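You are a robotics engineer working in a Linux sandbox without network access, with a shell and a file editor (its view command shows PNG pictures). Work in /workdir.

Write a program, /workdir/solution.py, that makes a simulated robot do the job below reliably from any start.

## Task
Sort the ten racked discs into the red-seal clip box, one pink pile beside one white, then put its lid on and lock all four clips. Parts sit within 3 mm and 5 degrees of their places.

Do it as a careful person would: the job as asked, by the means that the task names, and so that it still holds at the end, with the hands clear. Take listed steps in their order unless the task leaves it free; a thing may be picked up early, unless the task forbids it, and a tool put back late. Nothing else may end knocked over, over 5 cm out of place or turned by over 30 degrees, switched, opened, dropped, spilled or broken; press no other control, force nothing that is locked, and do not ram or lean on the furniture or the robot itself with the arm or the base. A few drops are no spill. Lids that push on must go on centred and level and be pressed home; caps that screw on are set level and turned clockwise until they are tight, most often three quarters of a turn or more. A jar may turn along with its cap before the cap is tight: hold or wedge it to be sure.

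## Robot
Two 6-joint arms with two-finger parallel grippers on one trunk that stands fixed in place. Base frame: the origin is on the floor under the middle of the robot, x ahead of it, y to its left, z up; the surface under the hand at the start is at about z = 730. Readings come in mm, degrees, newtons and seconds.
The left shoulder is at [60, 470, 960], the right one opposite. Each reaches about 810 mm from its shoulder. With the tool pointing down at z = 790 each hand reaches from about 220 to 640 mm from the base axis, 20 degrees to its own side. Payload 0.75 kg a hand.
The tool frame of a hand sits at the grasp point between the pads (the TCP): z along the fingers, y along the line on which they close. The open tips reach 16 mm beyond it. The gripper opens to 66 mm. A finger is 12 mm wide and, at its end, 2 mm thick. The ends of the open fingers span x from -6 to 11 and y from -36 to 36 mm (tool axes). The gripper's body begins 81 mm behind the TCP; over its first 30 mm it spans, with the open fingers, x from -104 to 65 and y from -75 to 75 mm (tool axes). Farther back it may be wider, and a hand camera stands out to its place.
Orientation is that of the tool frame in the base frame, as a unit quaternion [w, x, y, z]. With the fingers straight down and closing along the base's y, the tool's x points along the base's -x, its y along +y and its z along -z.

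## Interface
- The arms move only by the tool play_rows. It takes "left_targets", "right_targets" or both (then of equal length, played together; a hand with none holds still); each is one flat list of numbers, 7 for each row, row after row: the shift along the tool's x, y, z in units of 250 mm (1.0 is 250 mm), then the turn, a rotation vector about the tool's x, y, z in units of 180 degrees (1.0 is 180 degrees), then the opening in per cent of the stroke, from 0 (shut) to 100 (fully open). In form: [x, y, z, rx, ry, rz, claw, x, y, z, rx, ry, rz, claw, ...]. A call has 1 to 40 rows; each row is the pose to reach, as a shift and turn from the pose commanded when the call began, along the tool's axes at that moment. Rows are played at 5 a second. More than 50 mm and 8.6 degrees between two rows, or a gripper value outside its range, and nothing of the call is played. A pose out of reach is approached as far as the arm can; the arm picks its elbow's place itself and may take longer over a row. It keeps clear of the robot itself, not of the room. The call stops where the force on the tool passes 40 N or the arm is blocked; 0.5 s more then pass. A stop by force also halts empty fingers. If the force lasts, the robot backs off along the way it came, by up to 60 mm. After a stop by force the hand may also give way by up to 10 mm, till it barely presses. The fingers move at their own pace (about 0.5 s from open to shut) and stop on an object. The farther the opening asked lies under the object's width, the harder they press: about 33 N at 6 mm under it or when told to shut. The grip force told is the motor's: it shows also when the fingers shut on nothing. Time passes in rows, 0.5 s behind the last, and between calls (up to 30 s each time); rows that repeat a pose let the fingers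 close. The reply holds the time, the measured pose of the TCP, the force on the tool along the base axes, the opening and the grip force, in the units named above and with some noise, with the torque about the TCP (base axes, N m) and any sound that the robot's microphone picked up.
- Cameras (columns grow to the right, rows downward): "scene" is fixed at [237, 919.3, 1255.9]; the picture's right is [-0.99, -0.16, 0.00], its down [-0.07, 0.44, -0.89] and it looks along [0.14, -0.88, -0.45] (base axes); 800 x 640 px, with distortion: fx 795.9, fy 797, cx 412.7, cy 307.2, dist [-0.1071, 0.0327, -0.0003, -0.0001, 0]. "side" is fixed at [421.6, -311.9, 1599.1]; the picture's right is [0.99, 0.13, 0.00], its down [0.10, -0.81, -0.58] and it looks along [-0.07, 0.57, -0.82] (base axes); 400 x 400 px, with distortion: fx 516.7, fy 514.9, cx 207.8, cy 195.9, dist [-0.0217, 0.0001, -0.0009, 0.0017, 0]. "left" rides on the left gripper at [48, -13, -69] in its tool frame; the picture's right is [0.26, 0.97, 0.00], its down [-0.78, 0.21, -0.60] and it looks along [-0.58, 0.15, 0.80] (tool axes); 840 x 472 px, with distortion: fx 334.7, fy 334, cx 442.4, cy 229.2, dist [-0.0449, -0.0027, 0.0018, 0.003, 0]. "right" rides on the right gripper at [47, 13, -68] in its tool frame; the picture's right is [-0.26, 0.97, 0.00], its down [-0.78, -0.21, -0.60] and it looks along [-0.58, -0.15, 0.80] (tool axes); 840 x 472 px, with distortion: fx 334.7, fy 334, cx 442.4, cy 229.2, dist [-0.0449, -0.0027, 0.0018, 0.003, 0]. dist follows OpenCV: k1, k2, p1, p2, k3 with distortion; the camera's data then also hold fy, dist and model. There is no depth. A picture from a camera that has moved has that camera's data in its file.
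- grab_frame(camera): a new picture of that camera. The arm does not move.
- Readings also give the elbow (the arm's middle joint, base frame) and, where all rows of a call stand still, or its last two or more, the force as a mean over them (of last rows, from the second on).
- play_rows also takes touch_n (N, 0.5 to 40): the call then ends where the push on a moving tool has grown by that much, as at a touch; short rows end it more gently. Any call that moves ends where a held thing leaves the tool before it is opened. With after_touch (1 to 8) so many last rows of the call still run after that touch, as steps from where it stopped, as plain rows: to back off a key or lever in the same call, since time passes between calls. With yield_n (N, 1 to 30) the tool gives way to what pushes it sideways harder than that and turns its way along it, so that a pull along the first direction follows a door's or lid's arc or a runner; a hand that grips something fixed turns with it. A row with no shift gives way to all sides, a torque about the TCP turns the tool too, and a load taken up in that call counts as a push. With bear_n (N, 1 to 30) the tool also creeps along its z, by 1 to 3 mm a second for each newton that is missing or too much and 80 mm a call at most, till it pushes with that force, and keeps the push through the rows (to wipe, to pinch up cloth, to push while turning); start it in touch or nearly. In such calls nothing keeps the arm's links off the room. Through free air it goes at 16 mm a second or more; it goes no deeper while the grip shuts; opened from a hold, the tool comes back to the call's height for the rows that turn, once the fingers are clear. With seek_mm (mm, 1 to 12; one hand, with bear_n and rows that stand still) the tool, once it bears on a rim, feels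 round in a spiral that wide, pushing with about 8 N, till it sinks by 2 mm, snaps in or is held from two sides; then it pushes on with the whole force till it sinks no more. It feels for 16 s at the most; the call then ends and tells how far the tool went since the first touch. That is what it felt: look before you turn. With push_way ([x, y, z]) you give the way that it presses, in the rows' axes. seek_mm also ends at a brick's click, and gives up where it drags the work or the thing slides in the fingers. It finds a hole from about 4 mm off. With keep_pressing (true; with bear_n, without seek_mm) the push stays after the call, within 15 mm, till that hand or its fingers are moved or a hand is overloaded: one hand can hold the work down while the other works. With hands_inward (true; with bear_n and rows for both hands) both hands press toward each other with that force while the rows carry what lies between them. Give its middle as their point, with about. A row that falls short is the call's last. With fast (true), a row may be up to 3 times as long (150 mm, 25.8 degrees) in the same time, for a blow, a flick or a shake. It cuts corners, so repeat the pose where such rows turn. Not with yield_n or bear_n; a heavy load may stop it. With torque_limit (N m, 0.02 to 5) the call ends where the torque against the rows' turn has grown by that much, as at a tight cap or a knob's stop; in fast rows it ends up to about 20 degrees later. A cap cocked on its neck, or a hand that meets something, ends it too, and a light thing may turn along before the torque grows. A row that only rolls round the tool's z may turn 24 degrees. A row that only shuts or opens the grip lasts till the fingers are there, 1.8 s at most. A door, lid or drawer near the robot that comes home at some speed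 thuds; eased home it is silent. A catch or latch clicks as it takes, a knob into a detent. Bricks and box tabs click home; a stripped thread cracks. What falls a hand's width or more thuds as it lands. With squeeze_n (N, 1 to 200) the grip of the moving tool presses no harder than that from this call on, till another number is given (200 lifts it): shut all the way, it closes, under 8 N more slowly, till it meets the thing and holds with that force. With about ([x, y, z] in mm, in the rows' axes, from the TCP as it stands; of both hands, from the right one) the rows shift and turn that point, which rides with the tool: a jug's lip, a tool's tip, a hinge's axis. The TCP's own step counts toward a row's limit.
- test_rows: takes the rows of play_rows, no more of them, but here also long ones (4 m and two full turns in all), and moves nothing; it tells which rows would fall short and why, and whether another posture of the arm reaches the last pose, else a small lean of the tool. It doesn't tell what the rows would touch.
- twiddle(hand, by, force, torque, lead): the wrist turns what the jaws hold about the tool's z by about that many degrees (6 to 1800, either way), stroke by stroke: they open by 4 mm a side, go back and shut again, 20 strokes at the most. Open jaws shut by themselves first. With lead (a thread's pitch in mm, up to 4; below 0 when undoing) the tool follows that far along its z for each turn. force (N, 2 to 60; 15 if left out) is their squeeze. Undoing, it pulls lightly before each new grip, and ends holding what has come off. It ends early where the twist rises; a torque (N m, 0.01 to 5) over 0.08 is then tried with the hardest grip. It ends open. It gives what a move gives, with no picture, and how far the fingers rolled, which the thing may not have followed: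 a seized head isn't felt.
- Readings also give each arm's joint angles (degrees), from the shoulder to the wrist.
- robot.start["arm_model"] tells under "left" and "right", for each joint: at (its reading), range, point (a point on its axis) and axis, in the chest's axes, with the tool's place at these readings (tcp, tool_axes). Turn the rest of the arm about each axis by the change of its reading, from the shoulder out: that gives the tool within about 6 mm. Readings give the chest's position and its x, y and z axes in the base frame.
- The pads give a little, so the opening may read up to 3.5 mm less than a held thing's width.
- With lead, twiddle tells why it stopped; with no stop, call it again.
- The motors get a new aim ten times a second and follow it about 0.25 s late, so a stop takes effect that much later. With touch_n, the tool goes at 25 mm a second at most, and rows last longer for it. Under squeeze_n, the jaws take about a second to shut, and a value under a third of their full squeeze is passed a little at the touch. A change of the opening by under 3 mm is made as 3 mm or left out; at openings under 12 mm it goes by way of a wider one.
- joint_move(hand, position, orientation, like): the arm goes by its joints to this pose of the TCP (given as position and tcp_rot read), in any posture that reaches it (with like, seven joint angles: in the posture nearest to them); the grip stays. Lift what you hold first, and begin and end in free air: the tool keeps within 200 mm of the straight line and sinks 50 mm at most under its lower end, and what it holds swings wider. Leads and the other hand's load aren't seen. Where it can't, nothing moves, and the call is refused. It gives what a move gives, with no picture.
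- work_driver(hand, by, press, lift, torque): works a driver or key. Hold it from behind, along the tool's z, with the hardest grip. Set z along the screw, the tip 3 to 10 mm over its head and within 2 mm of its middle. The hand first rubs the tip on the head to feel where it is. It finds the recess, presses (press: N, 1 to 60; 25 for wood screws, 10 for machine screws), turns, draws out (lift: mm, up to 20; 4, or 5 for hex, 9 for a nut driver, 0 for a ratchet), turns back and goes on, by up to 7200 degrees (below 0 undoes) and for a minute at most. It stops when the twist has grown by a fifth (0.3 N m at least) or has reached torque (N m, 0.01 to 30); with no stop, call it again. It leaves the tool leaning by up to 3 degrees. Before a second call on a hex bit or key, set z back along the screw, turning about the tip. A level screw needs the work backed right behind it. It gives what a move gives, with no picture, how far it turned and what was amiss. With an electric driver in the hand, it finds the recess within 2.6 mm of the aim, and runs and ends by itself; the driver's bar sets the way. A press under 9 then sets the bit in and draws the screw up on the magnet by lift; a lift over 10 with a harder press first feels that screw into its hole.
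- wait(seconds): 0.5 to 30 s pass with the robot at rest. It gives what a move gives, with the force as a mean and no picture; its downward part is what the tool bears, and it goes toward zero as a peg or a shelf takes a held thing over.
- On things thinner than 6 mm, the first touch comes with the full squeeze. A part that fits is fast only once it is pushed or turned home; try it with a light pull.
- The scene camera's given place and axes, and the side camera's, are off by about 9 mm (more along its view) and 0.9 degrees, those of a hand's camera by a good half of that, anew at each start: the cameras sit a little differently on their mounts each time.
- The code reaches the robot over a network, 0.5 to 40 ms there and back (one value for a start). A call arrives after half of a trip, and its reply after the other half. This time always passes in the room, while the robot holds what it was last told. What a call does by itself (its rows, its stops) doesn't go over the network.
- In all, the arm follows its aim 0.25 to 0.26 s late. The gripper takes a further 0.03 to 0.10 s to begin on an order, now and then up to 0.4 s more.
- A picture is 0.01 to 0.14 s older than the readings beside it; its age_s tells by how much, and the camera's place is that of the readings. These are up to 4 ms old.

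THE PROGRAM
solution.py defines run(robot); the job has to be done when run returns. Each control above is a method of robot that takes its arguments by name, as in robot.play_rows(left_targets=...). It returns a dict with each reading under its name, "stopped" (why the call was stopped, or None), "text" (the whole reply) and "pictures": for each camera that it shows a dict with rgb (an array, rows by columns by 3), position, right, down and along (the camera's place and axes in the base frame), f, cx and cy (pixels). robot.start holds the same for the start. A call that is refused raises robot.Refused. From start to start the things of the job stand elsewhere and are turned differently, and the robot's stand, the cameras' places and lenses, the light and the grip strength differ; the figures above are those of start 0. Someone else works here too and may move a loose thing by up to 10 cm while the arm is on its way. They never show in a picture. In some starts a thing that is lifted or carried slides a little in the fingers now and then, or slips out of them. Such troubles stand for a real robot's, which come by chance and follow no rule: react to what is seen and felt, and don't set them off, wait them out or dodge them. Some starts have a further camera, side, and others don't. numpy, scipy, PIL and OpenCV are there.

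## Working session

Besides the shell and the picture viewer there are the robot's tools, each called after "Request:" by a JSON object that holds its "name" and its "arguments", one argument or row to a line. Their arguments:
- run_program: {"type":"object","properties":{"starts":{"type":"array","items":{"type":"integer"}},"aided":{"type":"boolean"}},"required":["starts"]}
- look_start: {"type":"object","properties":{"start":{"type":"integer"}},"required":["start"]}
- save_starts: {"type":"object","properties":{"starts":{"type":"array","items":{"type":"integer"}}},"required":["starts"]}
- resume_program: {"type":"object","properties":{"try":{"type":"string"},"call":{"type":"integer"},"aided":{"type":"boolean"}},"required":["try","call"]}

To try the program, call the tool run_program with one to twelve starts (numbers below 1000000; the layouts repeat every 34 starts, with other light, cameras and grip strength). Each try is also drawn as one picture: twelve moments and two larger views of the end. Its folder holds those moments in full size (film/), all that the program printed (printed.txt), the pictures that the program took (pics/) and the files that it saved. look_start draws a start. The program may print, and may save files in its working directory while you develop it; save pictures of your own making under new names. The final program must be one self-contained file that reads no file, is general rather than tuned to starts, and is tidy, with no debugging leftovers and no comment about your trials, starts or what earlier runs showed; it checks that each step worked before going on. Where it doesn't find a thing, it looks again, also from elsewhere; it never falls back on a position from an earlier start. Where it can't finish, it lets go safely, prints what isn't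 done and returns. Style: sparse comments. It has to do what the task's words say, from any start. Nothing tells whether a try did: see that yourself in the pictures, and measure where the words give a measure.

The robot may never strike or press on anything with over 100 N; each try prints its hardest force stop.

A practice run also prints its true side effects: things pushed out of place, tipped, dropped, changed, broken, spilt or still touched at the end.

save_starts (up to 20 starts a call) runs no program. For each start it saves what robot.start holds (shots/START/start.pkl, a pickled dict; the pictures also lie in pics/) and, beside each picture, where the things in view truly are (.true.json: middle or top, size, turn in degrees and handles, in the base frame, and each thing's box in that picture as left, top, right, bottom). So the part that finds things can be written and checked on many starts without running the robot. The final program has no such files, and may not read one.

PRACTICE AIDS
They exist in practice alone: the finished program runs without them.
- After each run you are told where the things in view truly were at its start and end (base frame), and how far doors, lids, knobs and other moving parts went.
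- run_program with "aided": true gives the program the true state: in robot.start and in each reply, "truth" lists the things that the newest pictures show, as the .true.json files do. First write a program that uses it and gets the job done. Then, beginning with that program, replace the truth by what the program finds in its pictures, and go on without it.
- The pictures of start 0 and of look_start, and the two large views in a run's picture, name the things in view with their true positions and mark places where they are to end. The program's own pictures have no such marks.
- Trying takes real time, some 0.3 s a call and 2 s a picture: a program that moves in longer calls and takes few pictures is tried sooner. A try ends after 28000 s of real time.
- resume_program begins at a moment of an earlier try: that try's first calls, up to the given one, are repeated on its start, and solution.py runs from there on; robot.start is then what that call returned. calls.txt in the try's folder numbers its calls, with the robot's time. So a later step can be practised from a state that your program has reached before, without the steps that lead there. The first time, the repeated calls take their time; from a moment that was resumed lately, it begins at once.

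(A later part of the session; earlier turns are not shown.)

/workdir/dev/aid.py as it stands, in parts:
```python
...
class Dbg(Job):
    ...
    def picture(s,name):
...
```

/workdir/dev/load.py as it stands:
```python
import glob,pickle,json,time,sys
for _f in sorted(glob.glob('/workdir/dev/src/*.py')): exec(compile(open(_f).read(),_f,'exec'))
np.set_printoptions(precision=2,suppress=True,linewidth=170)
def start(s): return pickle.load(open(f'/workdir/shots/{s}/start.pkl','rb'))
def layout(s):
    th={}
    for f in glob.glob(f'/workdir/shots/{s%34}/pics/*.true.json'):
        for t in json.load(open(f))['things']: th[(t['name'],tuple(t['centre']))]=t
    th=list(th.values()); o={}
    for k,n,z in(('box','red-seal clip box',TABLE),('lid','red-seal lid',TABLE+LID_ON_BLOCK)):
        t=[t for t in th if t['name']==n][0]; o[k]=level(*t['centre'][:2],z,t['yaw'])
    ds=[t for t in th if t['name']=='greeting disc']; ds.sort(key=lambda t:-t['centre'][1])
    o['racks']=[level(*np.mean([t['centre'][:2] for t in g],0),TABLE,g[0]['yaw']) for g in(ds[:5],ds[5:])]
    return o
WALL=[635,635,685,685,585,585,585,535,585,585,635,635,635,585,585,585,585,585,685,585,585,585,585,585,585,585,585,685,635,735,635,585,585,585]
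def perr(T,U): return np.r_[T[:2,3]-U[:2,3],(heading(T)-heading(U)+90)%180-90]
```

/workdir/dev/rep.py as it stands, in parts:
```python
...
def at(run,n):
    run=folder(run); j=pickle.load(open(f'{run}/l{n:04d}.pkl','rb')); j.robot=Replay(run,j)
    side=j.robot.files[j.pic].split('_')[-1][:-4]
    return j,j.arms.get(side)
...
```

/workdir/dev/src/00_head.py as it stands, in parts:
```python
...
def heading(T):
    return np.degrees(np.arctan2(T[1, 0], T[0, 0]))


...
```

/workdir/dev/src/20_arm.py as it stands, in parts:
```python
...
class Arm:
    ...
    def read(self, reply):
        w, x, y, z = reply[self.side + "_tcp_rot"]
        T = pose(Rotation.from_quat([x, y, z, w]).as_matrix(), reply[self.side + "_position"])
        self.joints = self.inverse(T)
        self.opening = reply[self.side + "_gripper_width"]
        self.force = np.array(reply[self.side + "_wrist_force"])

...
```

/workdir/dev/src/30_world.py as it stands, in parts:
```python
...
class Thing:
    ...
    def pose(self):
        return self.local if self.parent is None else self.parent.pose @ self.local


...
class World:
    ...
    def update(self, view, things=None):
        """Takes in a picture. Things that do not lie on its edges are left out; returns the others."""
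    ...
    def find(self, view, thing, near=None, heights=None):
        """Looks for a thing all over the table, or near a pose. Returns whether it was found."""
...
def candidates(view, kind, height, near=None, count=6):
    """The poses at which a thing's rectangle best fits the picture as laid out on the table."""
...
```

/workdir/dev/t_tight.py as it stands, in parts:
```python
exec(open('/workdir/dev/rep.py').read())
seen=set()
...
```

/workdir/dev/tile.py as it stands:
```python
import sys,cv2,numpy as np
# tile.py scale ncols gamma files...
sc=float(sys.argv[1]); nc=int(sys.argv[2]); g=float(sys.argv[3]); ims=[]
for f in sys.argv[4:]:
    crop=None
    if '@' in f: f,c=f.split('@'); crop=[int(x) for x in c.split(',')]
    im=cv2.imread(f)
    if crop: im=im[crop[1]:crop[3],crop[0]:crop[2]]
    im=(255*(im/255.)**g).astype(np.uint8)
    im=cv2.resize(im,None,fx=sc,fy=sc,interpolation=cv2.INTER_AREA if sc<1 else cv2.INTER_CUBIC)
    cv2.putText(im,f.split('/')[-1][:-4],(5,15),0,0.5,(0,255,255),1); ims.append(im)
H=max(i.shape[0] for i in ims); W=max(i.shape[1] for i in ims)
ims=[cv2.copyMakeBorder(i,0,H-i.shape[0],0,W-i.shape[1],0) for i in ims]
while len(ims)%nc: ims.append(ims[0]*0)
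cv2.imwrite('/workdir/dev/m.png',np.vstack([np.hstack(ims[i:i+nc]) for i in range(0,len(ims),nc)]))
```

```bash
cd /workdir; sed -n 420,860p dev/src/60_job.py
```

```text
        centre = (inv(arm.pose) @ self.world.disc.pose)[:3, 3] * (1, 0, 1)
        self.world.place(self.world.disc, shift(*centre), (1.5, 0.4, 1.0, 0.6, 0.01, 0.6), arm)

    def reach_disc(self, arm, disc, plan):
        """Brings the open fingers to either side of a racked disc."""
        world = self.world
        self.last, world.current = arm, disc
        world.place(world.disc, disc.seat, (1.5, 1, 0.5, 1.5, 0.01, 0.8), disc.rack)

        def goal(height=75):
            tip = apply(disc_grip(world.disc.pose, *plan), TIP) + height * Z
            return pose(disc_grip(disc.drawn(0), *plan)[:3, :3], tip) @ shift(*-TIP)

        self.arrive(arm, goal, disc.rack, PICKING, world.disc)
        self.approach(arm, goal, (28, 0), [world.disc, disc.rack])

    def next_disc(self):
        """Picks a disc. While a rack has some out of reach, its easiest stays in, to draw the rack along by."""
        world, choices, spares = self.world, self.plan_discs(), []
        for rack in world.racks:
            ways = [way for way in choices if way[2].rack is rack]
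            if len(ways) < sum(disc.rack is rack for disc in world.racked):
                spares += ways[:1]
        if free := [way for way in choices if way not in spares]:
            # Piles that grow together keep each other at their ends of the box.
            return self.pick_disc(*min(free, key=lambda way: way[0] + 18 * self.counts[way[2].colour])[1:])
        if spares:
            return self.drag(*spares[0][1:])
        rack = world.racked[0].rack
        return self.press_on(rack, self.least_move(rack, lambda: self.within_reach(rack)))

    def pick_disc(self, arm, disc, plan):
        world = self.world
        disc.tried.append((arm, plan[0]))
        self.reach_disc(arm, disc, plan)
        self.take_disc(arm)
        world.racked.remove(disc)
        hold = inv(disc.drawn(0)) @ arm.pose
        self.straight(arm, *[disc.drawn(height) @ hold for height in (5, 10, 15, 21, 30)], step=10, rest=0)
        self.rise(arm, 45, step=20, rest=2)
        if world.disc not in self.look(arm) and arm.opening < 0.1:
            world.racked.append(disc)
            world.drop_disc()
            raise Trouble("the fingers came up empty")

    def hand_over(self, giver):
        """Passes the disc to the other hand, in the air between the two."""
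        world, choices = self.world, []
        taker = next(arm for arm in self.arms.values() if arm is not giver)
        sign, room = np.sign(giver.shoulder[1]), Room(world)
        held = shift(*world.disc.local[:3, 3])
        for y, yaw in itertools.product((-40, 0, 40), (-15, 0, 15)):
            centre = level(360, y, 930, 90 + yaw)
            gives = [(0, [T], T) for T in (centre @ spin(0, 60 * sign, 0) @ spin(0, 0, flip) @ DOWN @ inv(held)
                                           for flip in (0, 180))]
            takes = [(0, [G, G @ up(-70)], G) for G in (disc_grip(centre, 0, -60 * sign),
                                                        disc_grip(centre, 180, 60 * sign))]
            give, take = choose(giver, room, gives, 26), choose(taker, room, takes, 30)
            if give and take:
                choices.append((give[0] + take[0], give[1], take[1]))
        if not choices:
            raise Trouble("the hands cannot meet")
        _, give, take = min(choices, key=lambda choice: choice[0])
        grip = inv(give @ world.disc.local) @ take
        self.travel(giver, give)
        self.look(giver)

        def goal(back):
            return world.disc.pose @ grip @ up(-back)

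        self.go(taker, goal(70), 30)
        self.look(taker)
        self.approach(taker, goal, (30, 0), [world.disc])
        self.take_disc(taker)
        self.grip(giver, 26)
        self.straight(giver, giver.pose @ up(-60), step=12)
        self.look(taker)

    def lay_disc(self):
        world = self.world
        arm, colour = world.disc.parent, world.current.colour
        best = self.plan_lay(arm, colour, world.disc.local)
        if not best:
            return self.hand_over(arm)

        def goal(height=75):
            return disc_release(world.box.pose @ self.pile_frame(colour), height, *best[1]) @ inv(world.disc.local)

        self.arrive(arm, goal, world.box)
        if world.current.colour != colour:
            return
        self.approach(arm, goal, (20, 0), [world.box, *world.piles.values()])
        R, (way, tilt, flip) = arm.pose[:3, :3], best[1]
        pile = world.box.pose @ self.pile_frame(colour)
        aside = shift(np.clip(TIP[0] - world.disc.local[0, 3], -4, 4), 0, 0)
        rise = DISC_PITCH * (max(self.counts.values()) - self.counts[colour])
        slopes = np.linspace(74 - tilt, np.degrees(np.arcsin((13 + rise) / (2 * DISC_R))), 6)
        top = self.pile_frame(colour) @ up(DISC_T / 2) @ spin(90, 0, 0)
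        self.grip(arm, LOOSE, 2)
        self.counts[colour] += 1
        world.place(world.disc, inv(world.box.pose) @ leaning(pile, way, 90 - slopes[-1]) @ up(DISC_R), LEANING, world.box)
        with contextlib.suppress(Trouble):
            # The fingers open wide only once they are away from the end wall.
            self.straight(arm, letting_down(pile, slopes[0], way, tilt, flip, LOOSE, 14) @ aside, step=6, rest=0)
            self.straight(arm, *[letting_down(pile, slope, way, tilt, flip) @ aside for slope in slopes[1:]],
                          step=6, opening=LOWERING)
            self.steer_disc(arm, pile @ spin(0, 0, way))
        world.drop_disc()
        world.place(world.piles[colour], top, (3, 0.2, 3, 0.2, 0.01, 0.2), world.box)
        back = arm.pose @ up(-14)
        self.straight(arm, back, step=5, rest=0)
        self.straight(arm, lifted(arm, back, 60, 0.15 * arm.stretched), step=20)
        self.check_piles(arm, R, STROKE)

    def plan_blade(self, arm, side, out=4):
        world, options = self.world, []
        for plan in itertools.product(range(-30, 31, 10), (0, 180)):
            poses = [world.box.pose @ blade(*side, *plan, *place) @ inv(world.disc.local)
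                     for place in ((out, 70), (out, 2), (0, 0))]
            options.append((abs(plan[0]) / 5, poses, plan))
        return choose(arm, Room(world), options, 2, need=1.5, ample=4)

    def square_pile(self):
        """With the last disc as a blade, pushes back in line whatever juts out from one side of a pile."""
        world, arm = self.world, self.world.disc.parent
        self.passes += 1
        if len(self.rough) == len(PILE_SIDES):
            self.check_piles(arm, arm.pose[:3, :3])
        sides = [side for side in self.rough if self.plan_blade(arm, side)]
        if not sides:
            self.rough = [side for side in self.rough if any(self.plan_blade(other, side) for other in self.arms.values())]
            return self.hand_over(arm) if self.rough else None
        colour, sign = side = sides[0]
        self.rough.remove(side)
        if not self.counts[colour]:
            return
        juts = sign * (spin(0, 0, PILE_END[colour]) @ world.piles[colour].local)[1, 3]
        out, best = next((out, best) for out in (np.clip(3 + juts, 4, 7.5), 4) if (best := self.plan_blade(arm, side, out)))

        def goal(height=70, out=out):
            return world.box.pose @ blade(*side, *best[1], out, height) @ inv(world.disc.local)

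        self.arrive(arm, goal, world.box)
        self.approach(arm, goal, (20, 2.5), [world.box, *world.piles.values()])
        self.straight(arm, goal(0.5, 1.5), step=2, rest=2)
        self.nudge(arm, goal(0, 0), within=0.4, tries=2)
        self.straight(arm, goal(3.5, 4), step=3, rest=0)
        self.straight(arm, goal(70, 4), step=14)
        for pile in world.piles.values():
            world.doubt(pile, (1, 0, 1, 0, 0, 0))

    def check_piles(self, arm, R, opening=None):
        """Looks into the box, from several sides if need be, and notes the piles that are not in their places."""
        world = self.world
        self.astray = [colour for colour, count in self.counts.items() if count]
        for yaw in (0, 50, -50):
            self.sight(arm, world.box, turn(yaw * Z) @ R, opening)
            self.astray = [c for c in self.astray if world.piles[c].count < 10 or world.piles[c].share < 0.35]
            if not self.astray:
                return
            for colour in self.astray:
                world.doubt(world.piles[colour], (1, 0, 5, 0, 0, 0))

    def steer_disc(self, arm, pile):
        """Rolls a disc that leans on the finger along the end wall, till it is over the middle of its pile."""
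        world = self.world
        pile = inv(world.box.pose) @ pile
        for _ in range(3):
            if arm.stretched or world.disc not in self.look(arm):
                return
            frame = world.box.pose @ pile
            disc, finger = ((inv(frame) @ T)[1, 3] for T in (world.disc.pose, arm.pose @ shift(*TIP)))
            move = np.clip(-2 * disc, 2 * (disc - finger - 6), 2 * (disc - finger + 6))
            if abs(disc) < 0.7 or move * disc > -0.5:
                return
            self.straight(arm, shift(*move * frame[:3, 1]) @ arm.pose, step=2, rest=2)
            world.place(world.disc, shift(*move / 2 * pile[:3, 1]) @ world.disc.local, 0.6 * LEANING, world.box)

    # Lid

    def lid_seat(self, half_turn):
        return self.world.box.pose @ spin(0, 0, half_turn) @ up(LID_ON_BOX)

    def lid_heights(self):
        """How far each of the lid's corners lies above its seat."""
        return apply(self.world.lid.pose, np.c_[CORNERS * (LID - 5), np.zeros(4)])[:, 2] - TABLE - LID_ON_BOX

    def plan_seating(self, arm, room, held):
        corner, options = np.sign(apply(inv(held), TIP)[:2]), []
        for half_turn in (0, 180):
            T = self.lid_seat(half_turn) @ perched(corner) @ inv(held)
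            options.append((0, [T, up(45) @ T], (half_turn, corner)))
        return choose(arm, room, options, PINCHING)

    def plan_lid(self, arm):
        world, options = self.world, []
        rooms = Room(world, [world.lid, world.box]), Room(world, [world.lid])
        for plan in itertools.product((1, -1), (1, -1), (90, -90), range(-30, 31, 10)):
            grip = lid_grip(*plan)
            cost = abs(plan[3]) / 3 + 8 * (inv(grip)[1, 3] * arm.given_mount[1, 3] > 0)
            G = world.lid.pose @ grip
            pick = choose(arm, rooms[int(world.lid.height < TABLE + BOX[2])], [(cost, [G, up(50) @ G], 0)], PINCHING)
            lay = pick and self.plan_seating(arm, rooms[0], inv(grip))
            if lay:
                options.append((pick[0] + lay[0], arm, plan))
        return options

    def pick_lid(self):
        world = self.world
        options = [option for arm in self.arms.values() for option in self.plan_lid(arm)]
        if not options:
            raise Trouble("no arm reaches both the lid and the box")
        _, arm, plan = min(options, key=lambda option: option[0])
        self.last = arm

        def goal(height=50):
            return up(height) @ world.lid.pose @ lid_grip(*plan)

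        self.arrive(arm, goal, world.lid, PINCHING)
        self.approach(arm, goal, (24, 9), [world.lid])
        for height in (5, 2, 0):
            self.nudge(arm, goal(height), within=0.3, tries=1)
        self.send(arm, [arm.command] * 6, [23, 20, 17, 0, 0, 0])
        if self.snaps or not 8 < arm.opening < 20:
            self.grip(arm, PINCHING)
            raise Trouble("the lid has snapped on" if self.snaps else "the fingers missed the lid's ridge")
        if world.lid.height == TABLE + LID_ON_BLOCK:
            world.block_pose = world.lid.pose @ up(-LID_ON_BLOCK)
        self.lid_slides(arm)
        world.box.tracked = True
        self.rise(arm, 15, step=4, rest=0)
        self.rise(arm, 40, step=10, rest=2)
        self.look(arm)

    def lid_slides(self, arm):
        """The lid is in the fingers, and may have turned about the pinch."""
        world = self.world
        local = inv(arm.pose) @ world.lid.pose
        world.place(world.lid, local, (0.3,) * 6, arm)
        A = adjoint(shift(*-TIP) @ local)
        world.cover[world.block[world.lid], world.block[world.lid]] += A @ np.diag(np.square((1.5, 0.8, 0.6, 4, 4, 3))) @ A.T

    def lay_lid(self):
        world = self.world
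        arm = world.lid.parent
        best = self.plan_seating(arm, Room(world, [world.box]), world.lid.local)
        if not best:
            raise Trouble("the box is out of the arm's reach")
        half_turn, corner = best[1]

        def goal(height):
            return up(height) @ self.lid_seat(half_turn) @ perched(corner) @ inv(world.lid.local)

        before = world.box.pose
        for yaw in (0, 40, -40, 80):
            seen = self.sight(arm, world.box, turn(yaw * Z) @ goal(0)[:3, :3])
            if world.lid in seen and world.lid.share > 0.85:
                break
            world.doubt(world.lid, 0.5 * SLIDING["lid"])
        if gap(before, world.box.pose)[0] > 10:
            raise Trouble("the box has moved")
        self.travel(arm, goal(40))
        self.look(arm)
        world.update(self.picture("scene"), world.loose)
        self.approach(arm, goal, (12,))
        with contextlib.suppress(Trouble):
            for height in (4, 0):
                self.nudge(arm, goal(height), within=0.4, tries=1)
        self.grip(arm, PINCHING - 2)
        self.cover_box(self.lid_seat(half_turn) @ shift(*2 * corner, 1))
        self.rise(arm, 40, step=8)

    def cover_box(self, T):
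        """Notes that the lid lies on the box at about this pose, and hides it."""
        world = self.world
        self.lid_laid = True
        world.place(world.lid, T, (3, 3, 3, 2, 2, 2))
        world.doubt(world.box, 4 * RESTING)
        world.lid.height = TABLE + LID_ON_BOX
        for thing in (world.box, *world.piles.values()):
            thing.tracked = False

    def seat_lid(self):
        """Shoves the lid on till it lies low and level, and presses it till it snaps home."""
        world = self.world
        shoves = np.zeros(4)
        for attempt in range(6):
            for yaw in (0, 60):
                self.sight(self.last, world.lid, turn(yaw * Z) @ self.last.pose[:3, :3], STROKE)
            misfit = abs(self.lid_heights()).max()
            if self.snaps or misfit > 14 or attempt == 5:
                break
            try:
                if attempt % 2 and misfit < 2.4:
                    self.press_on(world.lid, 0 * Z)
                else:
                    self.shove_lid(shoves)
            except Trouble as trouble:
                print("Trying again:", trouble)
                self.withdraw()
            world.doubt(world.lid, (3, 3, 2, 1, 1, 2))
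        self.lid_laid = self.lid_on = misfit < (7 if self.snaps else 1)
        if not self.lid_on:
            self.snaps = 0
            raise Trouble("the lid is not seated")
        self.cover_box(world.lid.pose)
        world.place(world.lid, self.lid_level(), RESTING)
        world.place(world.box, up(-LID_ON_BOX), parent=world.lid)

    def lid_level(self):
        T = self.world.lid.pose
        return level(*T[:2, 3], TABLE + LID_ON_BOX, heading(T))

    def shove_lid(self, shoves):
        """A lid that rests on the flange hangs beside it at its lowest corner; pushed from there, it drops all round."""
        world, heights, options = self.world, self.lid_heights(), []
        for i, *plan in itertools.product(np.argsort(heights)[:2], (90, -90), (0, 15, 30), range(-30, 31, 15)):
            first, last = (self.lid_level() @ shoving(CORNERS[i], *plan, depth) for depth in (-4, 6))
            cost = 15 * (heights[i] - heights.min()) + 25 * shoves[i] + abs(plan[1] - 15) / 8 + abs(plan[2]) / 8
            options.append((cost, [up(45) @ first, first, last], (i, plan)))
        arm, (i, plan) = self.best_arm(Room(world, [world.lid, world.box]), options, 0, world.lid)
        shoves[i] += 1

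        def goal(height=45, depth=-4):
            return up(height) @ self.lid_level() @ shoving(CORNERS[i], *plan, depth)

        self.arrive(arm, goal, world.lid, 0)
        self.approach(arm, goal, (14,), [world.lid])
        self.straight(arm, goal(0), step=5)
        self.straight(arm, goal(0, 6), step=2, rest=2)
        self.straight(arm, goal(3, 1), step=5, rest=0)
        self.rise(arm, 45, step=12)
        world.lid.local = world.lid.local @ shift(*-3 * CORNERS[i], 0)

    # Clips

    def plan_clips(self):
        """Ways to lock the open clips, as (cost, arm, clip, plan). Only a first try may come close to the robot's base."""
        world, choices = self.world, []
        L, (roomy, tight) = world.lid.pose, (Room(world, [world.lid, world.box], pressing=p) for p in (True, False))
        for arm, k in itertools.product(self.arms.values(), (k for k in self.open_clips if self.tries[k] < CLIP_TRIES)):
            spread, options = FLAP_HALF[k % 2] - 22, []
            for plan in itertools.product((-48, -38), (0, -spread, spread), (90, -90), range(-40, 41, 10)):
                first, last, off = (L @ straddle(k, outer, *plan)[0] for outer in (FLAP_ARC[0], FLAP_ARC[-1], FLAP_LEFT))
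                cost = (48 + plan[0]) / 10 + abs(plan[1]) / 8 + abs(plan[3]) / 5
                options.append((cost, [up(45) @ off, off, last, first, up(45) @ first], plan))
            for cost, room in ((20 * self.tries[k], roomy), (20, tight))[:1 if self.tries[k] else 2]:
                if best := choose(arm, room, options, (50, 50, 50, 62, 62)):
                    choices.append((best[0] + cost + 4 * (arm is not self.last), arm, k, best[1]))
                    break
        return choices

    def squeeze_flap(self, arm, k, plan):
        """One finger holds the lid down while the other folds the flap and squeezes it till it clicks."""
        L, clicks = self.world.lid.pose, self.clicks
        outward = (L @ spin(0, 0, 90 * k))[:3, 0]

        def stage(outer, inner, press, height=0):
            grip, width = straddle(k, outer, inner, *plan[1:])
            return arm.bearing(up(height) @ L @ grip, -press * (Z + (12 - outer[0]) / 90 * outward)), width

        stages = [stage(FLAP_ARC[0], plan[0], press, height) for press, height in ((0, 16), (0, 7), (14, 0), (18, 0))]
        commands, widths = zip(*stages, *(stage(outer, plan[0], 20) for outer in FLAP_ARC[1:]))
        with contextlib.suppress(Trouble):
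            self.push(arm, commands + commands[-1:] * 2, [*widths, *widths[-1] - np.array([3, 6])])
            for depth, press in ((20, 22), (21.5, 24), (22.5, 25)):
                if self.clicks == clicks:
                    inner = 2 - np.sqrt(max(arm.opening, 32) ** 2 - (depth - 2) ** 2)
                    command = stage((2, -depth), inner, press)[0]
                    self.push(arm, [(arm.command + command) / 2] + [command] * 2, [arm.opening - 6.5] * 3)

    def leave_flap(self, arm, k):
        """Rolls the outer finger up off the flap while the inner one still keeps the box from jumping."""
        F = self.world.lid.pose @ spin(0, 0, 90 * k)
        with contextlib.suppress(Trouble):
            self.push(arm, [arm.command], [max(arm.opening - 1.2, arm.asked)])
            inner, outer = sorted(apply(inv(F) @ arm.pose, TIP + np.outer((-0.5, 0.5), arm.opening * Y)), key=X.dot)
            slope, pivot = np.degrees(np.arctan2(inner[2] - outer[2], outer[0] - inner[0])), F @ shift(*inner)
            if arm.in_step:
                poses = [pivot @ spin(0, angle, 0) @ inv(pivot) @ arm.pose for angle in np.linspace(0, 2 - slope, 7)]
                self.push(arm, [arm.bearing(T, -16 * Z) for T in poses], [arm.asked] * len(poses))
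        self.lift_off(arm, [shift(*height * (Z + 0.3 * F[:3, 0])) @ arm.pose for height in (10, 25, 45)])

    def lock_clip(self):
        world, choices = self.world, self.plan_clips()
        if not choices:
            return self.press_on(world.lid, self.least_move(world.lid, self.plan_clips))
        _, arm, k, plan = min(choices, key=lambda choice: choice[0])
        self.last = arm
        grip, width = straddle(k, FLAP_ARC[0], *plan)

        def goal(height=45):
            return up(height) @ world.lid.pose @ grip

        self.arrive(arm, goal, world.lid, width)
        self.approach(arm, goal, (24,), [world.lid])
        self.tries[k] += 1
        self.inspected = False
        world.doubt(world.lid, 4 * RESTING)
        clicks = self.clicks
        self.squeeze_flap(arm, k, plan)
        try:
            self.leave_flap(arm, k)
        finally:
            if self.clicks > clicks:
                self.open_clips.remove(k)
        self.look(arm)
        if k in self.open_clips:
            raise Trouble("a clip did not click")

    def inspect(self):
        """Looks down on the box to see that no flap has sprung open again."""
        world, arm, hazes = self.world, self.last, {k: [] for k in range(4)}
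        for yaw in (0, 60, -60, 120, -120):
            self.sight(arm, world.lid, turn(yaw * Z) @ DOWN[:3, :3], STROKE)
            for k, seen in hazes.items():
                haze = flap_haze(self.view, world.lid.pose, k, world.wall.pose)
                seen += [] if haze is None else [haze]
            if min(map(len, hazes.values())) >= 2:
                break
        for k, seen in hazes.items():
            if sum(haze > 0.18 for haze in seen) >= max(2, len(seen) / 2):
                self.open_clips.add(k)
                self.tries[k] = max(self.tries[k], CLIP_TRIES - 2)
        self.inspected = True


def run(robot):
    Job(robot).work()
```

```bash
cd /workdir; cat dev/rep.py; cat dev/mk.sh; cat dev/sub.py; cat dev/full.py; grep -n "" runs/113_start179/log.txt 2>/dev/null | head -5; ls | head -30
```

```text
import os,tempfile
exec(open('/workdir/dev/load.py').read())
_d=os.getcwd(); os.chdir(tempfile.mkdtemp()); exec(open('/workdir/dev/aid.py').read()); os.chdir(_d); E=type('E',(Dbg,),{}); _register()
class Replay:
    def __init__(s,run,j): s.files=sorted((f for f in glob.glob(run+'/pics/*.png') if '/000_' not in f),key=lambda f:int(f.split('/')[-1].split('_')[0])); s.pic=j.pic; s.n=0; s.things=j.truth
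    def grab_frame(s,camera):
        f=s.files[s.pic]; s.pic+=1; assert camera in f,f
        p=json.load(open(f[:-3]+'json')); p['rgb']=cv2.imread(f)[:,:,::-1]; s.file=f
        return {'pictures':{camera:p}}
def folder(run): return glob.glob(f'/workdir/runs/{run}' if '_' in str(run) else f'/workdir/runs/{run:03d}_*')[0]
def at(run,n):
    run=folder(run); j=pickle.load(open(f'{run}/l{n:04d}.pkl','rb')); j.robot=Replay(run,j)
    side=j.robot.files[j.pic].split('_')[-1][:-4]
    return j,j.arms.get(side)
def step(run,n): return pickle.load(open(f'{folder(run)}/s{n:04d}.pkl','rb'))
def looks(run): return [int(f[-8:-4]) for f in sorted(glob.glob(f'{folder(run)}/l[0-9]*.pkl'))]
#!/bin/bash
cd /workdir; cat dev/src/*.py dev/aid.py dev/clipaid.py dev/$1.py > solution.py
def sub(p,*pairs):
    import glob
    p=glob.glob('/workdir/dev/src/'+p+'*')[0] if p[0].isdigit() else '/workdir/dev/'+p
    s=open(p).read()
    for a,b in pairs:
        assert a in s,(p,a)
        s=s.replace(a,b)
    open(p,'w').write(s)
def between(p,a,b,new):
    import glob
    p=glob.glob('/workdir/dev/src/'+p+'*')[0] if p[0].isdigit() else '/workdir/dev/'+p
    s=open(p).read(); i=s.index(a); j=s.index(b,i) if b else len(s)
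    open(p,'w').write(s[:i]+new+s[j:])
def run(robot):
    guarded(Dbg(Proxy(robot)).work)
1:== #0 calibrate t=0 wall=530,0,0.0,s0 0.00 0.00 0.00 0.00 0.00 0.00 0.00 0.00 0.00 0.00
2:   #2 play_rows None ['left_mean force: [7.36, -6.93, 2.85]', 'right_mean force: [1.83, 2.56, 2.43]', "left joints allow a turn about the tool's z of: [220.0, -120.0]"]
3:   #4 grab_frame None ['taken']
4:== #8 calibrate t=8 wall=530,0,0.0,s0 0.00 0.00 0.00 0.00 0.00 0.00 0.00 0.00 0.00 0.00
5:   #10 play_rows None ["right joints allow a turn about the tool's z of: [120.0, -220.0]"]
dev
log.txt
pics
runs
shots
solution.py
start0
```

```bash
cd /workdir; grep -n "#35[0-9]\|#36[0-9]\|#37[0-9]\|#38[0-9]" runs/113_start179/log.txt | cut -c1-330 | head -40; cat > dev/t_179.py <<'E'
exec(open('/workdir/dev/rep.py').read())
j,arm=at('113_start179',363)
w=j.world
print([ (d.slot, w.racks.index(d.rack)) for d in w.racked])
r=w.racks[1]
print('before',r.pose[:3,3],heading(r.pose))
view=j.picture(arm.side)
seen=w.update(view)
print([t.kind for t in seen], r.count,r.visible,r.share,r.weakest, r in seen)
print(j.robot.file)
for T in candidates(view,'rack',r.height,r.pose): print(T[:3,3].round(1),round(heading(T),1))
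print(w.find(view,r,r.pose), r.pose[:3,3], r.count,r.visible,r.share,r.weakest)
E
python3 dev/t_179.py
```

```text
165:  scene#350 r0:104/104 r1:56/57 box:119/121 lid:131/132 disc:33/48 slide [ 0. -0.  0.]
167:  #357 l t0.2 o28.5 corr[ 0.1 -0.  -0.1] box:36/44 disc:45/45 !P:14/28 W:26/28 Ebox[-1.2  0.2  0.7] LEAN[36.1 -1.7 14.9] slope13 finger-1.2 true[36.7 -1.9 16. ]T12
168:  #359 l t0.2 o28.5 corr[ 0.2 -0.2 -0. ] box:34/39 disc:46/46 !P:17/31 W:29/30 Ebox[-1.1  0.2  0.6] LEAN[36.3 -0.5 14.9] slope13 finger1.9 true[36.8 -0.5 16. ]T13
169:  #363 l t0.6 o66.0 corr[-0.   0.3 -0. ] r1:63/68 box:149/149 lid:127/127 P:54/60 W:57/60 Ebox[-1.   0.2  0.6] Elid[-0.2  0.8  0.4]
172:== #363 next_disc t=433 wall=583,12,0.8,s14 0.19
173:  #365 l t0.2 o19.8 corr[-0.  -0.2  0.2] !r1:12/20 !disc:3/25
174:  #367 l t0.2 o19.8 corr[-0.4 -0.3  0.2] r1:53/61 lid:49/49 !disc:1/24 Elid[-0.1  0.9  0.5]
175:  #369 l t0.2 o19.8 corr[ 0. -0.  0.] !r1:13/21 !disc:2/25
176:  #373 l t0.5 o19.8 corr[ 0.3  0.2 -0.1] !r1:32/55 !disc:8/38
178:== #374 next_disc t=450 wall=583,12,0.8,s14 0.19
179:  #376 l t0.1 o19.8 corr[-0.1  0.1 -0.5] r1:52/67 box:24/26 disc:37/38 W:29/39 Ebox[-1.   0.2  0.7]
180:  #380 l t0.1 o19.8 corr[-0.1 -0.3  0.1] r1:48/64 disc:33/38 W:14/14
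181:  #382 l t0.1 o19.8 corr[-0.  -0.3  0.4] r1:46/63 !lid:11/12 disc:25/38
182:  #389 l t0.2 o0.0 corr[ 0.1  0.  -0.2] r1:42/57 lid:16/17 !disc:4/31 Elid[0.1 0.6 0.4] held[ 2.1  0.  33.6  0. ]
[(-72.0, 1)]
before [ 300.5 -106.8  729.5] 81.09373251278944
['rack', 'box', 'lid', 'disc', 'disc'] 62 74 0.5599999999999999 0.4 True
/workdir/runs/113_start179/pics/395_left.png
[ 258.6 -102.2  730. ] 84.0
[ 301.  -102.7  730. ] 81.0
[ 260.6 -254.7  730. ] 87.0
[ 212.4 -148.6  730. ] 0.0
[233.2 -96.  730. ] 81.0
[212.4 -46.6 730. ] 0.0
[ 276.5 -104.1  730. ] 84.0
[ 240.7 -100.4  730. ] 84.0
[ 318.8 -105.5  730. ] 81.0
[283.3 -99.9 730. ] 81.0
True [ 316.3 -109.   730. ] 63 68 0.13999999999999999 0.1
```

```bash
cd /workdir; ls runs/113_start179/v036*; python3 dev/tile.py 1.0 1 1.0 runs/113_start179/v0363.jpg runs/113_start179/pics/395_left.png; sed -n 150,172p runs/113_start179/log.txt | cut -c1-250
```

```text
runs/113_start179/v0363.jpg
runs/113_start179/v0365.jpg
runs/113_start179/v0367.jpg
runs/113_start179/v0369.jpg
  #320 l t0.1 o28.5 corr[-0.1 -0.1 -0. ] r1:20/34 box:48/59 lid:41/41 disc:43/46 P:31/31 W:25/29 Ebox[-1.4  0.7  0.9] Elid[0.1 1.  0.5] LEAN[-36.5  -0.5  12. ] slope9 finger0.7 true[-36.2  -1.6  12. ]T171
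  #324 l t0.1 o66.0 corr[0.3 0.3 0. ] r1:76/79 box:144/144 lid:140/140 P:43/60 W:60/60 Ebox[-1.3  0.6  0.9] Elid[-0.   1.2  0.5]
  true piles [-34.7  -0.3   3. ] [-34.7  -0.3   5. ] [-35.5  -1.    6. ] [-36.2  -1.6   7. ] [36.1  0.2  3. ] [36.1  0.2  5. ] [35.4 -0.4  6. ] [36.1  0.2  7. ]
  est piles [array([34.8, -0.3]), array([-36.3,  -0.6])] 
== #324 next_disc t=389 wall=583,12,0.8,s14 0.19 0.19
  #326 l t0.1 o19.6 corr[-0.2  0.  -0.2] r1:32/33 disc:27/27
  #330 l t0.1 o19.6 corr[ 0.  -0.1  0. ] r1:35/45 disc:38/38
  #332 l t0.1 o19.6 corr[-0.1  0.   0.3] r1:39/45 disc:38/38
  #337 l t0.1 o0.1 corr[-0.  -0.2  0.2] r1:29/35 disc:31/31 held[ 2.7 -0.  33.5  0.2]
== #337 lay_disc t=404 wall=583,12,0.8,s14 0.19 0.19
  plan pink (np.float64(2.048969964088562), (0, 24, 180))
  scene#340 r0:104/104 r1:70/74 box:133/135 lid:159/160 disc:44/48 slide [-0. -0.  0.]
  #339 l t0.8 o0.1 corr[ 0.1  0.4 -0.1] !r0:104/104 !r1:70/74 box:133/135 lid:159/160 disc:44/48 P:51/54 W:60/60 Ebox[-1.2  0.4  0.8] Elid[-0.1  0.9  0.5] held[ 2.7 -0.1 33.5  0.1] inbox[ 43.3  -1.4 118.7] err[-0.6 -0.5 -0.3]
  scene#345 r0:104/104 r1:58/58 box:119/123 lid:144/145 disc:31/48 slide [ 0. -0.  0.]
  #344 l t0.9 o0.1 corr[-0.1  0.1 -0. ] !r0:104/104 !r1:58/58 box:119/123 !lid:144/145 disc:31/48 P:36/36 W:54/55 Ebox[-1.2  0.3  0.7] held[ 2.7 -0.  33.5  0.1] inbox[49.1  0.3 62.9] err[-0.5  0.1 -0.1]
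  scene#350 r0:104/104 r1:56/57 box:119/121 lid:131/132 disc:33/48 slide [ 0. -0.  0.]
  #349 l t0.7 o0.1 corr[-0.  -0.  -0.1] !r0:104/104 !r1:56/57 box:119/121 !lid:131/132 disc:33/48 P:36/42 W:44/45 Ebox[-1.2  0.3  0.7] held[ 2.7 -0.  33.6  0.1] inbox[53.9 -0.1 41.8] err[-0.6  0.6  0.8]
  #357 l t0.2 o28.5 corr[ 0.1 -0.  -0.1] box:36/44 disc:45/45 !P:14/28 W:26/28 Ebox[-1.2  0.2  0.7] LEAN[36.1 -1.7 14.9] slope13 finger-1.2 true[36.7 -1.9 16. ]T12
  #359 l t0.2 o28.5 corr[ 0.2 -0.2 -0. ] box:34/39 disc:46/46 !P:17/31 W:29/30 Ebox[-1.1  0.2  0.6] LEAN[36.3 -0.5 14.9] slope13 finger1.9 true[36.8 -0.5 16. ]T13
  #363 l t0.6 o66.0 corr[-0.   0.3 -0. ] r1:63/68 box:149/149 lid:127/127 P:54/60 W:57/60 Ebox[-1.   0.2  0.6] Elid[-0.2  0.8  0.4]
  true piles [-34.7  -0.3   3. ] [-34.7  -0.3   5. ] [-35.5  -1.    6. ] [-36.2  -1.6   7. ] [36.8 -0.5  3. ] [36.1  0.2  5. ] [35.4 -0.4  6. ] [35.5  1.   7. ] [36.7 -1.9  9. ]
  est piles [array([35. , -0.7]), array([-36.3,  -1. ])] 
== #363 next_disc t=433 wall=583,12,0.8,s14 0.19
```

View /workdir/dev/m.png

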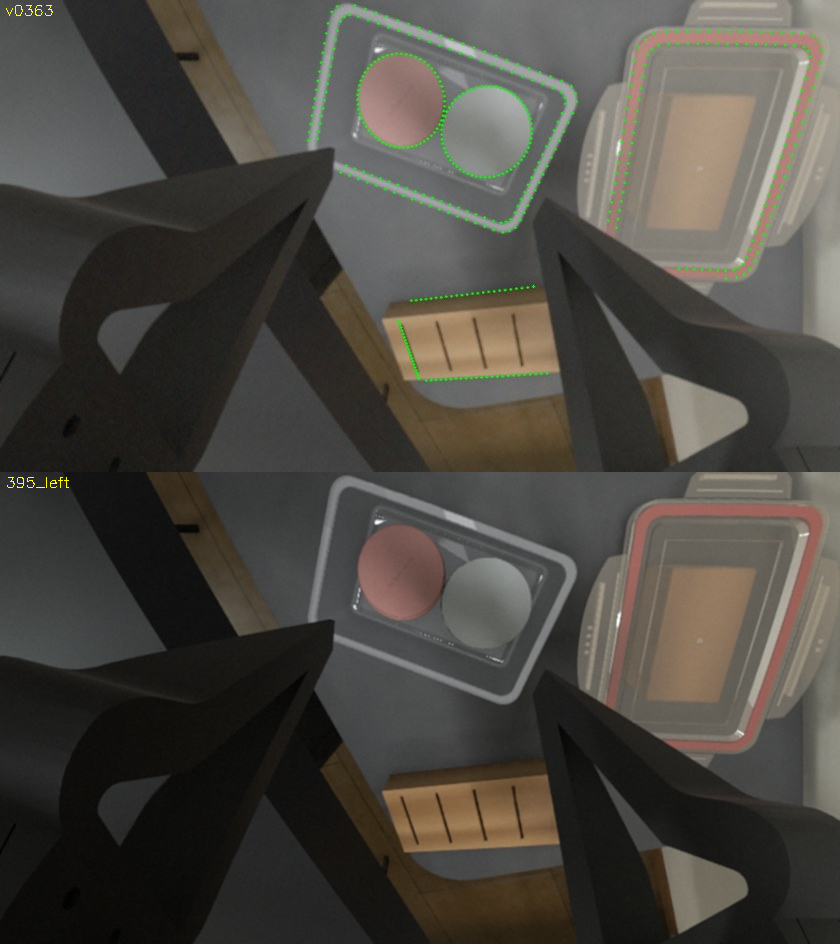

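```bash
cd /workdir; cat dev/src/10_vision.py
```

```text
# ------------------------------------------------------------------ vision

SOFTNESS = {"light": 0.4, "red": 1.2, "wood": 1.0, "any": 0.4}


class View:
    """A picture with its lens, the channels that show the things, and a mask."""

    def __init__(self, name, picture):
        self.name = name
        self.focal = np.array([picture["f"], picture.get("fy", picture["f"])])
        self.centre = np.array([picture["cx"], picture["cy"]])
        self.dist = np.array(picture.get("dist", np.zeros(5)), float)
        axes = np.array([picture["right"], picture["down"], picture["along"]]).T
        self.given = pose(Rotation.from_matrix(axes).as_matrix(), picture["position"])
        self.pose = self.given
        self.rgb = cv2.GaussianBlur(np.asarray(picture["rgb"], np.float32), (0, 0), 0.8)
        r, g, b = cv2.split(self.rgb)
        total = r + g + b + 30
        light = np.log(total)
        red = 2 * (r - g - np.maximum(g - b, 0)) / total
        wood = 3 * (g - b) / total
        self.channels = {"light": light, "red": red, "wood": wood,
                         "any": cv2.merge([0.7 * light, red, wood])}
        self.floor = {name: 0.012 + 2.5 * grain(self.channels[name]) for name in ("light", "red", "wood")}
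        self.floor["any"] = 1.2 * self.floor["light"]
        self.clear = np.zeros(light.shape, np.uint8)
        self.clear[4:-4, 4:-4] = 1

    def project(self, P):
        """Pixels of points given in the camera's frame."""
        z = np.maximum(P[..., 2], 1)
        x, y = P[..., 0] / z, P[..., 1] / z
        r = np.minimum(x * x + y * y, 2.6)
        k1, k2, p1, p2, k3 = self.dist
        g = 1 + r * (k1 + r * (k2 + r * k3))
        uv = np.stack([x * g + 2 * p1 * x * y + p2 * (r + 2 * x * x),
                       y * g + p1 * (r + 2 * y * y) + 2 * p2 * x * y], -1)
        return np.where(P[..., 2:] > 5, uv * self.focal + self.centre, -1000)

    def pixels(self, P):
        return self.project(apply(inv(self.pose), P))

    def shows(self, uv):
        return sample(self.clear, uv, cv2.INTER_NEAREST, cv2.BORDER_CONSTANT) > 0

    def median(self, channel, P):
        """A channel's value over those of the points that are in view; None if these are too few."""
        uv = self.pixels(P)
        uv = uv[self.shows(uv)]
        return np.median(sample(self.channels[channel], uv)) if len(uv) >= 6 else None

    def breadth(self, disc):
        """How many pixels wide the face of a disc at this pose appears."""
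        eye = self.pose[:3, 3] - disc[:3, 3]
        return 2 * DISC_R * self.focal[0] * abs(eye @ disc[:3, 1]) / (eye @ eye)

    def hide(self, P, margin=3):
        """Masks the convex hull of points given in the camera's frame."""
        P = P[P[:, 2] > 5]
        if len(P) > 2:
            hull = cv2.convexHull(np.clip(self.project(P), -4000, 4000).astype(np.int32))
            cv2.fillConvexPoly(self.clear, hull, 0)
            cv2.polylines(self.clear, [hull], True, 0, 2 * margin + 1)


def grain(image):
    image = cv2.blur(image, (1, 4))
    return 1.48 * float(np.median(abs(image[::3, 2:] - image[::3, :-2])))


def sample(image, uv, how=cv2.INTER_LINEAR, border=cv2.BORDER_REPLICATE):
    grid = uv.reshape(-1, uv.shape[-2], 2).astype(np.float32)
    out = cv2.remap(image, grid, None, how, borderMode=border)
    return out.reshape(uv.shape[:-1] + image.shape[2:])


class Edges:
    """Points on an outline, with tangents and directions to the brighter side."""

    def __init__(self, channel, points, tangents, inward):
        self.channel = channel
        self.points, self.tangents, self.inward = points, tangents, inward

    def only(self, keep):
        return Edges(self.channel, self.points[keep], self.tangents[keep], self.inward[keep])

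    def moved(self, T):
        R = T[:3, :3].T
        return Edges(self.channel, apply(T, self.points), self.tangents @ R, self.inward @ R)


class Match:
    """Edge strength across an outline, as seen with the thing at T in the camera's frame."""

    def __init__(self, view, edges, T, reach):
        seen = edges.moved(T)
        uv = view.project(seen.points)
        along = unit(view.project(seen.points + 0.1 * seen.tangents) - uv)
        normal = along[:, ::-1] * (-1, 1)
        normal *= np.sign(((view.project(seen.points + 0.1 * seen.inward) - uv) * normal).sum(1))[:, None]
        self.visible = view.shows(uv)
        scale = view.focal[0] / max(np.median(seen.points[:, 2]), 60)
        reach = max(reach, round(1.2 * scale))
        self.offsets = np.arange(-reach, reach + 0.1, 0.5)
        k = int(np.clip(round(2 * SOFTNESS[edges.channel] * scale), 2, 5))
        line = uv[:, None] + np.arange(-2 * reach - k, 2 * reach + k + 1)[:, None] * normal[:, None] / 2
        profile = sum(sample(view.channels[edges.channel], line + t * along[:, None])
                      for t in (-1.5, 0, 1.5)) / 3
        step = (profile[:, 2 * k:] - profile[:, :-2 * k]) / view.floor[edges.channel]
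        self.strength = (norm(step, axis=2) if step.ndim == 3 else step) * view.shows(line[:, k:-k])
        slope = np.stack([((view.project(seen.points + 0.01 * e) - uv) * normal).sum(1) / 0.01
                          for e in np.eye(3)], 1)
        own = slope @ T[:3, :3]
        self.by_camera = -np.c_[slope, np.radians(np.cross(seen.points, slope))]
        self.by_thing = np.c_[own, np.radians(np.cross(edges.points, own))]

        a, b, c = self.strength[:, :-2], self.strength[:, 1:-1], self.strength[:, 2:]
        peaks = np.where((b >= a) & (b >= c) & (b > 1), b * np.exp(-0.5 * (self.offsets[1:-1] / reach) ** 2), 0)
        i = peaks.argmax(1)
        a, b, c = (v[np.arange(len(i)), i] for v in (a, b, c))
        self.error = self.offsets[i + 1] + 0.5 * np.clip(0.5 * (a - c) / np.minimum(a - 2 * b + c, -1e-6), -1, 1)
        self.found = self.visible & peaks.any(1)
        self.weight = self.found * np.clip(b / 2.5, 0, 1) / (1 + (3 * self.error / reach) ** 2) ** 2
        self.good = self.found & (abs(self.error) < max(0.7 + 0.25 * k, 0.9 * scale))
        self.side = np.rint(np.arctan2(edges.tangents[:, 1], edges.tangents[:, 0]) / (np.pi / 2)) % 4
        self.normal = normal

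    def weakest(self, groups):
        """The least share of good points among the groups that are well in view."""
        parts = [self.good[self.visible & (groups == group)] for group in set(groups)]
        return min((part.mean() for part in parts if len(part) >= 10), default=1.0)


def settle(matches, prior, start=None, spread=0.0):
    """Fits a state with covariance prior to the edges that matches(state, reach) yields.

    matches gives (Match, Jacobian) pairs. Returns the state, its covariance and the last pairs.
    """
    n = len(prior)
    state = np.zeros(n) if start is None else start
    root = np.linalg.cholesky(prior + 1e-9 * np.eye(n))
    for reach in (6, 4, 3, 2, 2) if spread < 6 else (9, 6, 4, 3, 2, 2):
        pairs = matches(state, reach)
        J = np.vstack([j for _, j in pairs]) @ root
        w = np.concatenate([m.weight for m, _ in pairs])
        e = np.concatenate([m.error for m, _ in pairs])
        white = np.linalg.solve(root, state)
        cover = inv(np.eye(n) + J.T @ (J * w[:, None]))
        state = state + root @ cover @ (J.T @ (w * e) - white)
    return state, root @ cover @ root.T, matches(state, 2)


def gamble(matches, prior, state, most=60):
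    """Draws states from the prior and homes in on the one whose edges lie best on the picture's."""
    root = np.linalg.cholesky(prior + 1e-9 * np.eye(len(prior)))
    pairs = matches(state, 2)
    J = np.vstack([j[m.visible] for m, j in pairs]) @ root
    if len(J) < 8:
        return state, 0.0
    _, size, axes = np.linalg.svd(J / np.sqrt(len(J)), full_matrices=False)
    spread = norm(size)
    if spread < 1.2:
        return state, spread
    reach = int(min(most, 4 * spread + 3))
    pairs = matches(state, reach)
    merit = np.clip(np.vstack([m.strength[m.visible] for m, _ in pairs]) / 3, 0, 1)
    thin = slice(None, None, max(1, len(J) // 200))
    merit, J = merit[thin], J[thin]
    axes, size = axes[size > 0.4], size[size > 0.4]
    J, home = J @ axes.T, axes @ np.linalg.solve(root, state)
    rows = np.arange(len(J))
    best, width = np.zeros((1, len(axes))), 1.3 * size
    for blur in (9, 5, 3, 1.5, 0.7):
        blur = min(blur, spread / 2)
        wide = maximum_filter1d(merit, int(2 * blur) * 2 + 1, axis=1)
        wide = np.pad(wide - wide.mean(1, keepdims=True), ((0, 0), (1, 1)))
        draws = best[RNG.integers(len(best), size=4000 if spread > 6 else 800)]
        draws = np.vstack([best, draws + RNG.normal(size=draws.shape) * width / size])
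        index = np.clip(np.rint(2 * (draws @ J.T + reach)) + 1, 0, wide.shape[1] - 1).astype(int)
        score = wide[rows, index].sum(1) - 0.5 * ((draws + home) ** 2).sum(1)
        best, width = draws[np.argsort(-score)[:25]], np.minimum(size, 0.6 * blur)
    return state + root @ axes.T @ best[0], spread


def agreement(pairs):
    """The share of the visible outline that lies on edges, and how many of its points do."""
    good = sum(int(m.good.sum()) for m, _ in pairs)
    return good / max(1, sum(int(m.visible.sum()) for m, _ in pairs)), good


# ---------------------------------------------------------------- outlines

def ring(hx, hy, radius):
    points, normals = [], []
    for k in range(4):
        a, b = (hx, hy) if k % 2 == 0 else (hy, hx)
        R = turn((0, 0, 90 * k))
        for t in np.linspace(-1, 1, 14 if k % 2 == 0 else 20):
            points.append(R @ (a, t * (b - radius - 2), 0))
            normals.append(R[:, 0])
        for t in (22.5, 45, 67.5):
            d = turn((0, 0, t))[:, 0]
            points.append(R @ ((a - radius, b - radius, 0) + radius * d))
            normals.append(R @ d)
    return np.array(points), np.array(normals)


def band(channel, outer, inner):
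    """Outline of a bright band; each border is half length, half width, radius, top, bottom."""
    borders = [(*ring(*size[:3]), size[3], size[4], sign) for size, sign in ((outer, 1), (inner, -1))]

    def outline(eye):
        parts = []
        for P, N, top, bottom, sign in borders:
            height = np.where(((eye - P) * N).sum(1) * sign > 0, bottom, top)
            parts.append((P + height[:, None] * Z, np.cross(Z, N), -sign * N))
        return Edges(channel, *map(np.vstack, zip(*parts)))
    return outline


def disc_outline(eye):
    """A disc lies in the xz plane of its frame."""
    out = circle(1, 60)
    P = DISC_R * out
    face = np.sign(eye[1]) * np.where(((eye - P) * out).sum(1) > 0, -1, 1)
    return Edges("any", P + face[:, None] * DISC_T / 2 * Y, np.cross(Y, out), -out)


def rack_outline(eye):
    parts = []
    for k in range(4):
        a, b = RACK[:2] if k % 2 == 0 else RACK[1::-1]
        out, along, _ = turn((0, 0, 90 * k)).T
        near = eye @ out > a
        t = np.linspace(-0.92, 0.92, 32 if k % 2 == 0 else 20)[:, None]
        parts.append((a * out + t * b * along + (0 if near else RACK[2]) * Z,
                      0 * t + along, 0 * t + (Z if near else -out)))
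    return Edges("wood", *map(np.vstack, zip(*parts)))


OUTLINES = {"box": band("light", (79.5, 52.0, 12.2, 58.3, 56.5), (74.4, 46.9, 9.4, 60.4, 55.0)),
            "lid": band("red", (79.8, 52.4, 13.2, 0, 0), (73.4, 46.2, 9.2, 0.1, -0.2)),
            "disc": disc_outline, "rack": rack_outline}


def crossing(T, axis, eye, P):
    """Where the sight lines from P to the eye cross a plane of the frame T, if they do."""
    eye, P = apply(inv(T), eye), apply(inv(T), P)
    t = P[:, axis] / (P[:, axis] - eye[axis] + 1e-9)
    between = (t > 0) & (t < 1) & (abs(P[:, axis]) > 3)
    return np.where(between[:, None], P + t[:, None] * (eye - P), 1e4)


def behind_disc(T, eye, P):
    return norm(crossing(T, 1, eye, P), axis=1) < DISC_R + 2


def behind_lid(T, eye, P):
    hit = abs(crossing(T, 2, eye, P)[:, :2])
    return ((hit < LID + 3).all(1) | (hit < (HINGE[0] + FLAP_LENGTH + 2, FLAP_HALF[0] + 2)).all(1)
            | (hit < (FLAP_HALF[1] + 2, HINGE[1] + FLAP_LENGTH + 2)).all(1))


# Three straight edges of the finger on the tool's +y side, with the jaws shut.
FINGER_LINES = (((8.06, 3.07, 14.83), (15.14, 18.25, -20.21), 14, (-0.7, -0.7, -0.3)),
                ((6.0, 0.04, 16.83), (0.0, 0.17, 16.75), 5, (0, 1, -0.3)),
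                ((-3.71, 0.54, 11.86), (-23.95, 6.14, -44.22), 22, (0.6, 1, 0)))
FINGER_HULLS = (np.array([(x, y, z) for x in (-2.5, 8.5) for y, z in ((-0.5, 17.5), (2.5, 17.5))]
                         + [(x, y, -21) for x in (-17, 16) for y in (3, 19)]),
                np.array([(x, y, z) for y in (4, 28) for x, z in
                          ((15, -21), (25, -33), (30, -44), (29, -54), (24, -62), (-30, -60), (-26, -46))]
                         + [(-17, 3, -21), (-17, 19, -21), (16, 3, -21), (16, 19, -21)], float))
TIP = np.array([2.9, 0.0, 16.6])


def finger_outline(opening):
    parts = []
    for (a, b, n, inward), sign in itertools.product(FINGER_LINES, (1, -1)):
        t, mirror = np.linspace(0, 1, n)[:, None], np.array([1, sign, 1])
        way = np.subtract(b, a)
        parts.append(((a + t * way + opening / 2 * Y) * mirror, 0 * t + unit(way) * mirror,
                      0 * t - np.multiply(inward, mirror)))
    return Edges("any", *map(np.vstack, zip(*parts)))


def fit_mount(shots, mount):
    """The hand camera's true pose on the tool, from (view, opening) pairs that show the fingers."""
    across, along = np.arange(-13, 13.1, 1.0), np.arange(-26, 26.1, 2.0)
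    moves = np.stack(np.meshgrid(across, across, along), -1).reshape(-1, 3)
    score = 0
    for view, opening in shots:
        edges = finger_outline(opening)
        normal = Match(view, edges, inv(mount), 2).normal
        uv = view.project(apply(inv(mount), edges.points) - moves[:, None])
        light = cv2.GaussianBlur(view.channels["light"], (0, 0), 1.5)
        # A finger's face may shine nearly as bright as the wall, so beyond a true edge the picture has to be plain.
        inside, outside, beyond = (sample(light, uv + k * normal) for k in (-4, 4, 16))
        score += (np.clip(outside - inside, -0.15, 0.15) - np.minimum(abs(beyond - outside), 0.15)).mean(1)

    def matches(state, reach):
        found = [Match(v, finger_outline(o), inv(mount @ twist(state)), reach) for v, o in shots]
        return [(m, m.by_camera) for m in found]

    prior = np.diag(np.square([5, 5, 9, 0.5, 0.5, 0.5])) * 4
    state, _, pairs = settle(matches, prior, np.r_[moves[score.argmax()], 0, 0, 0])
    return mount @ twist(state), agreement(pairs)[0]
```

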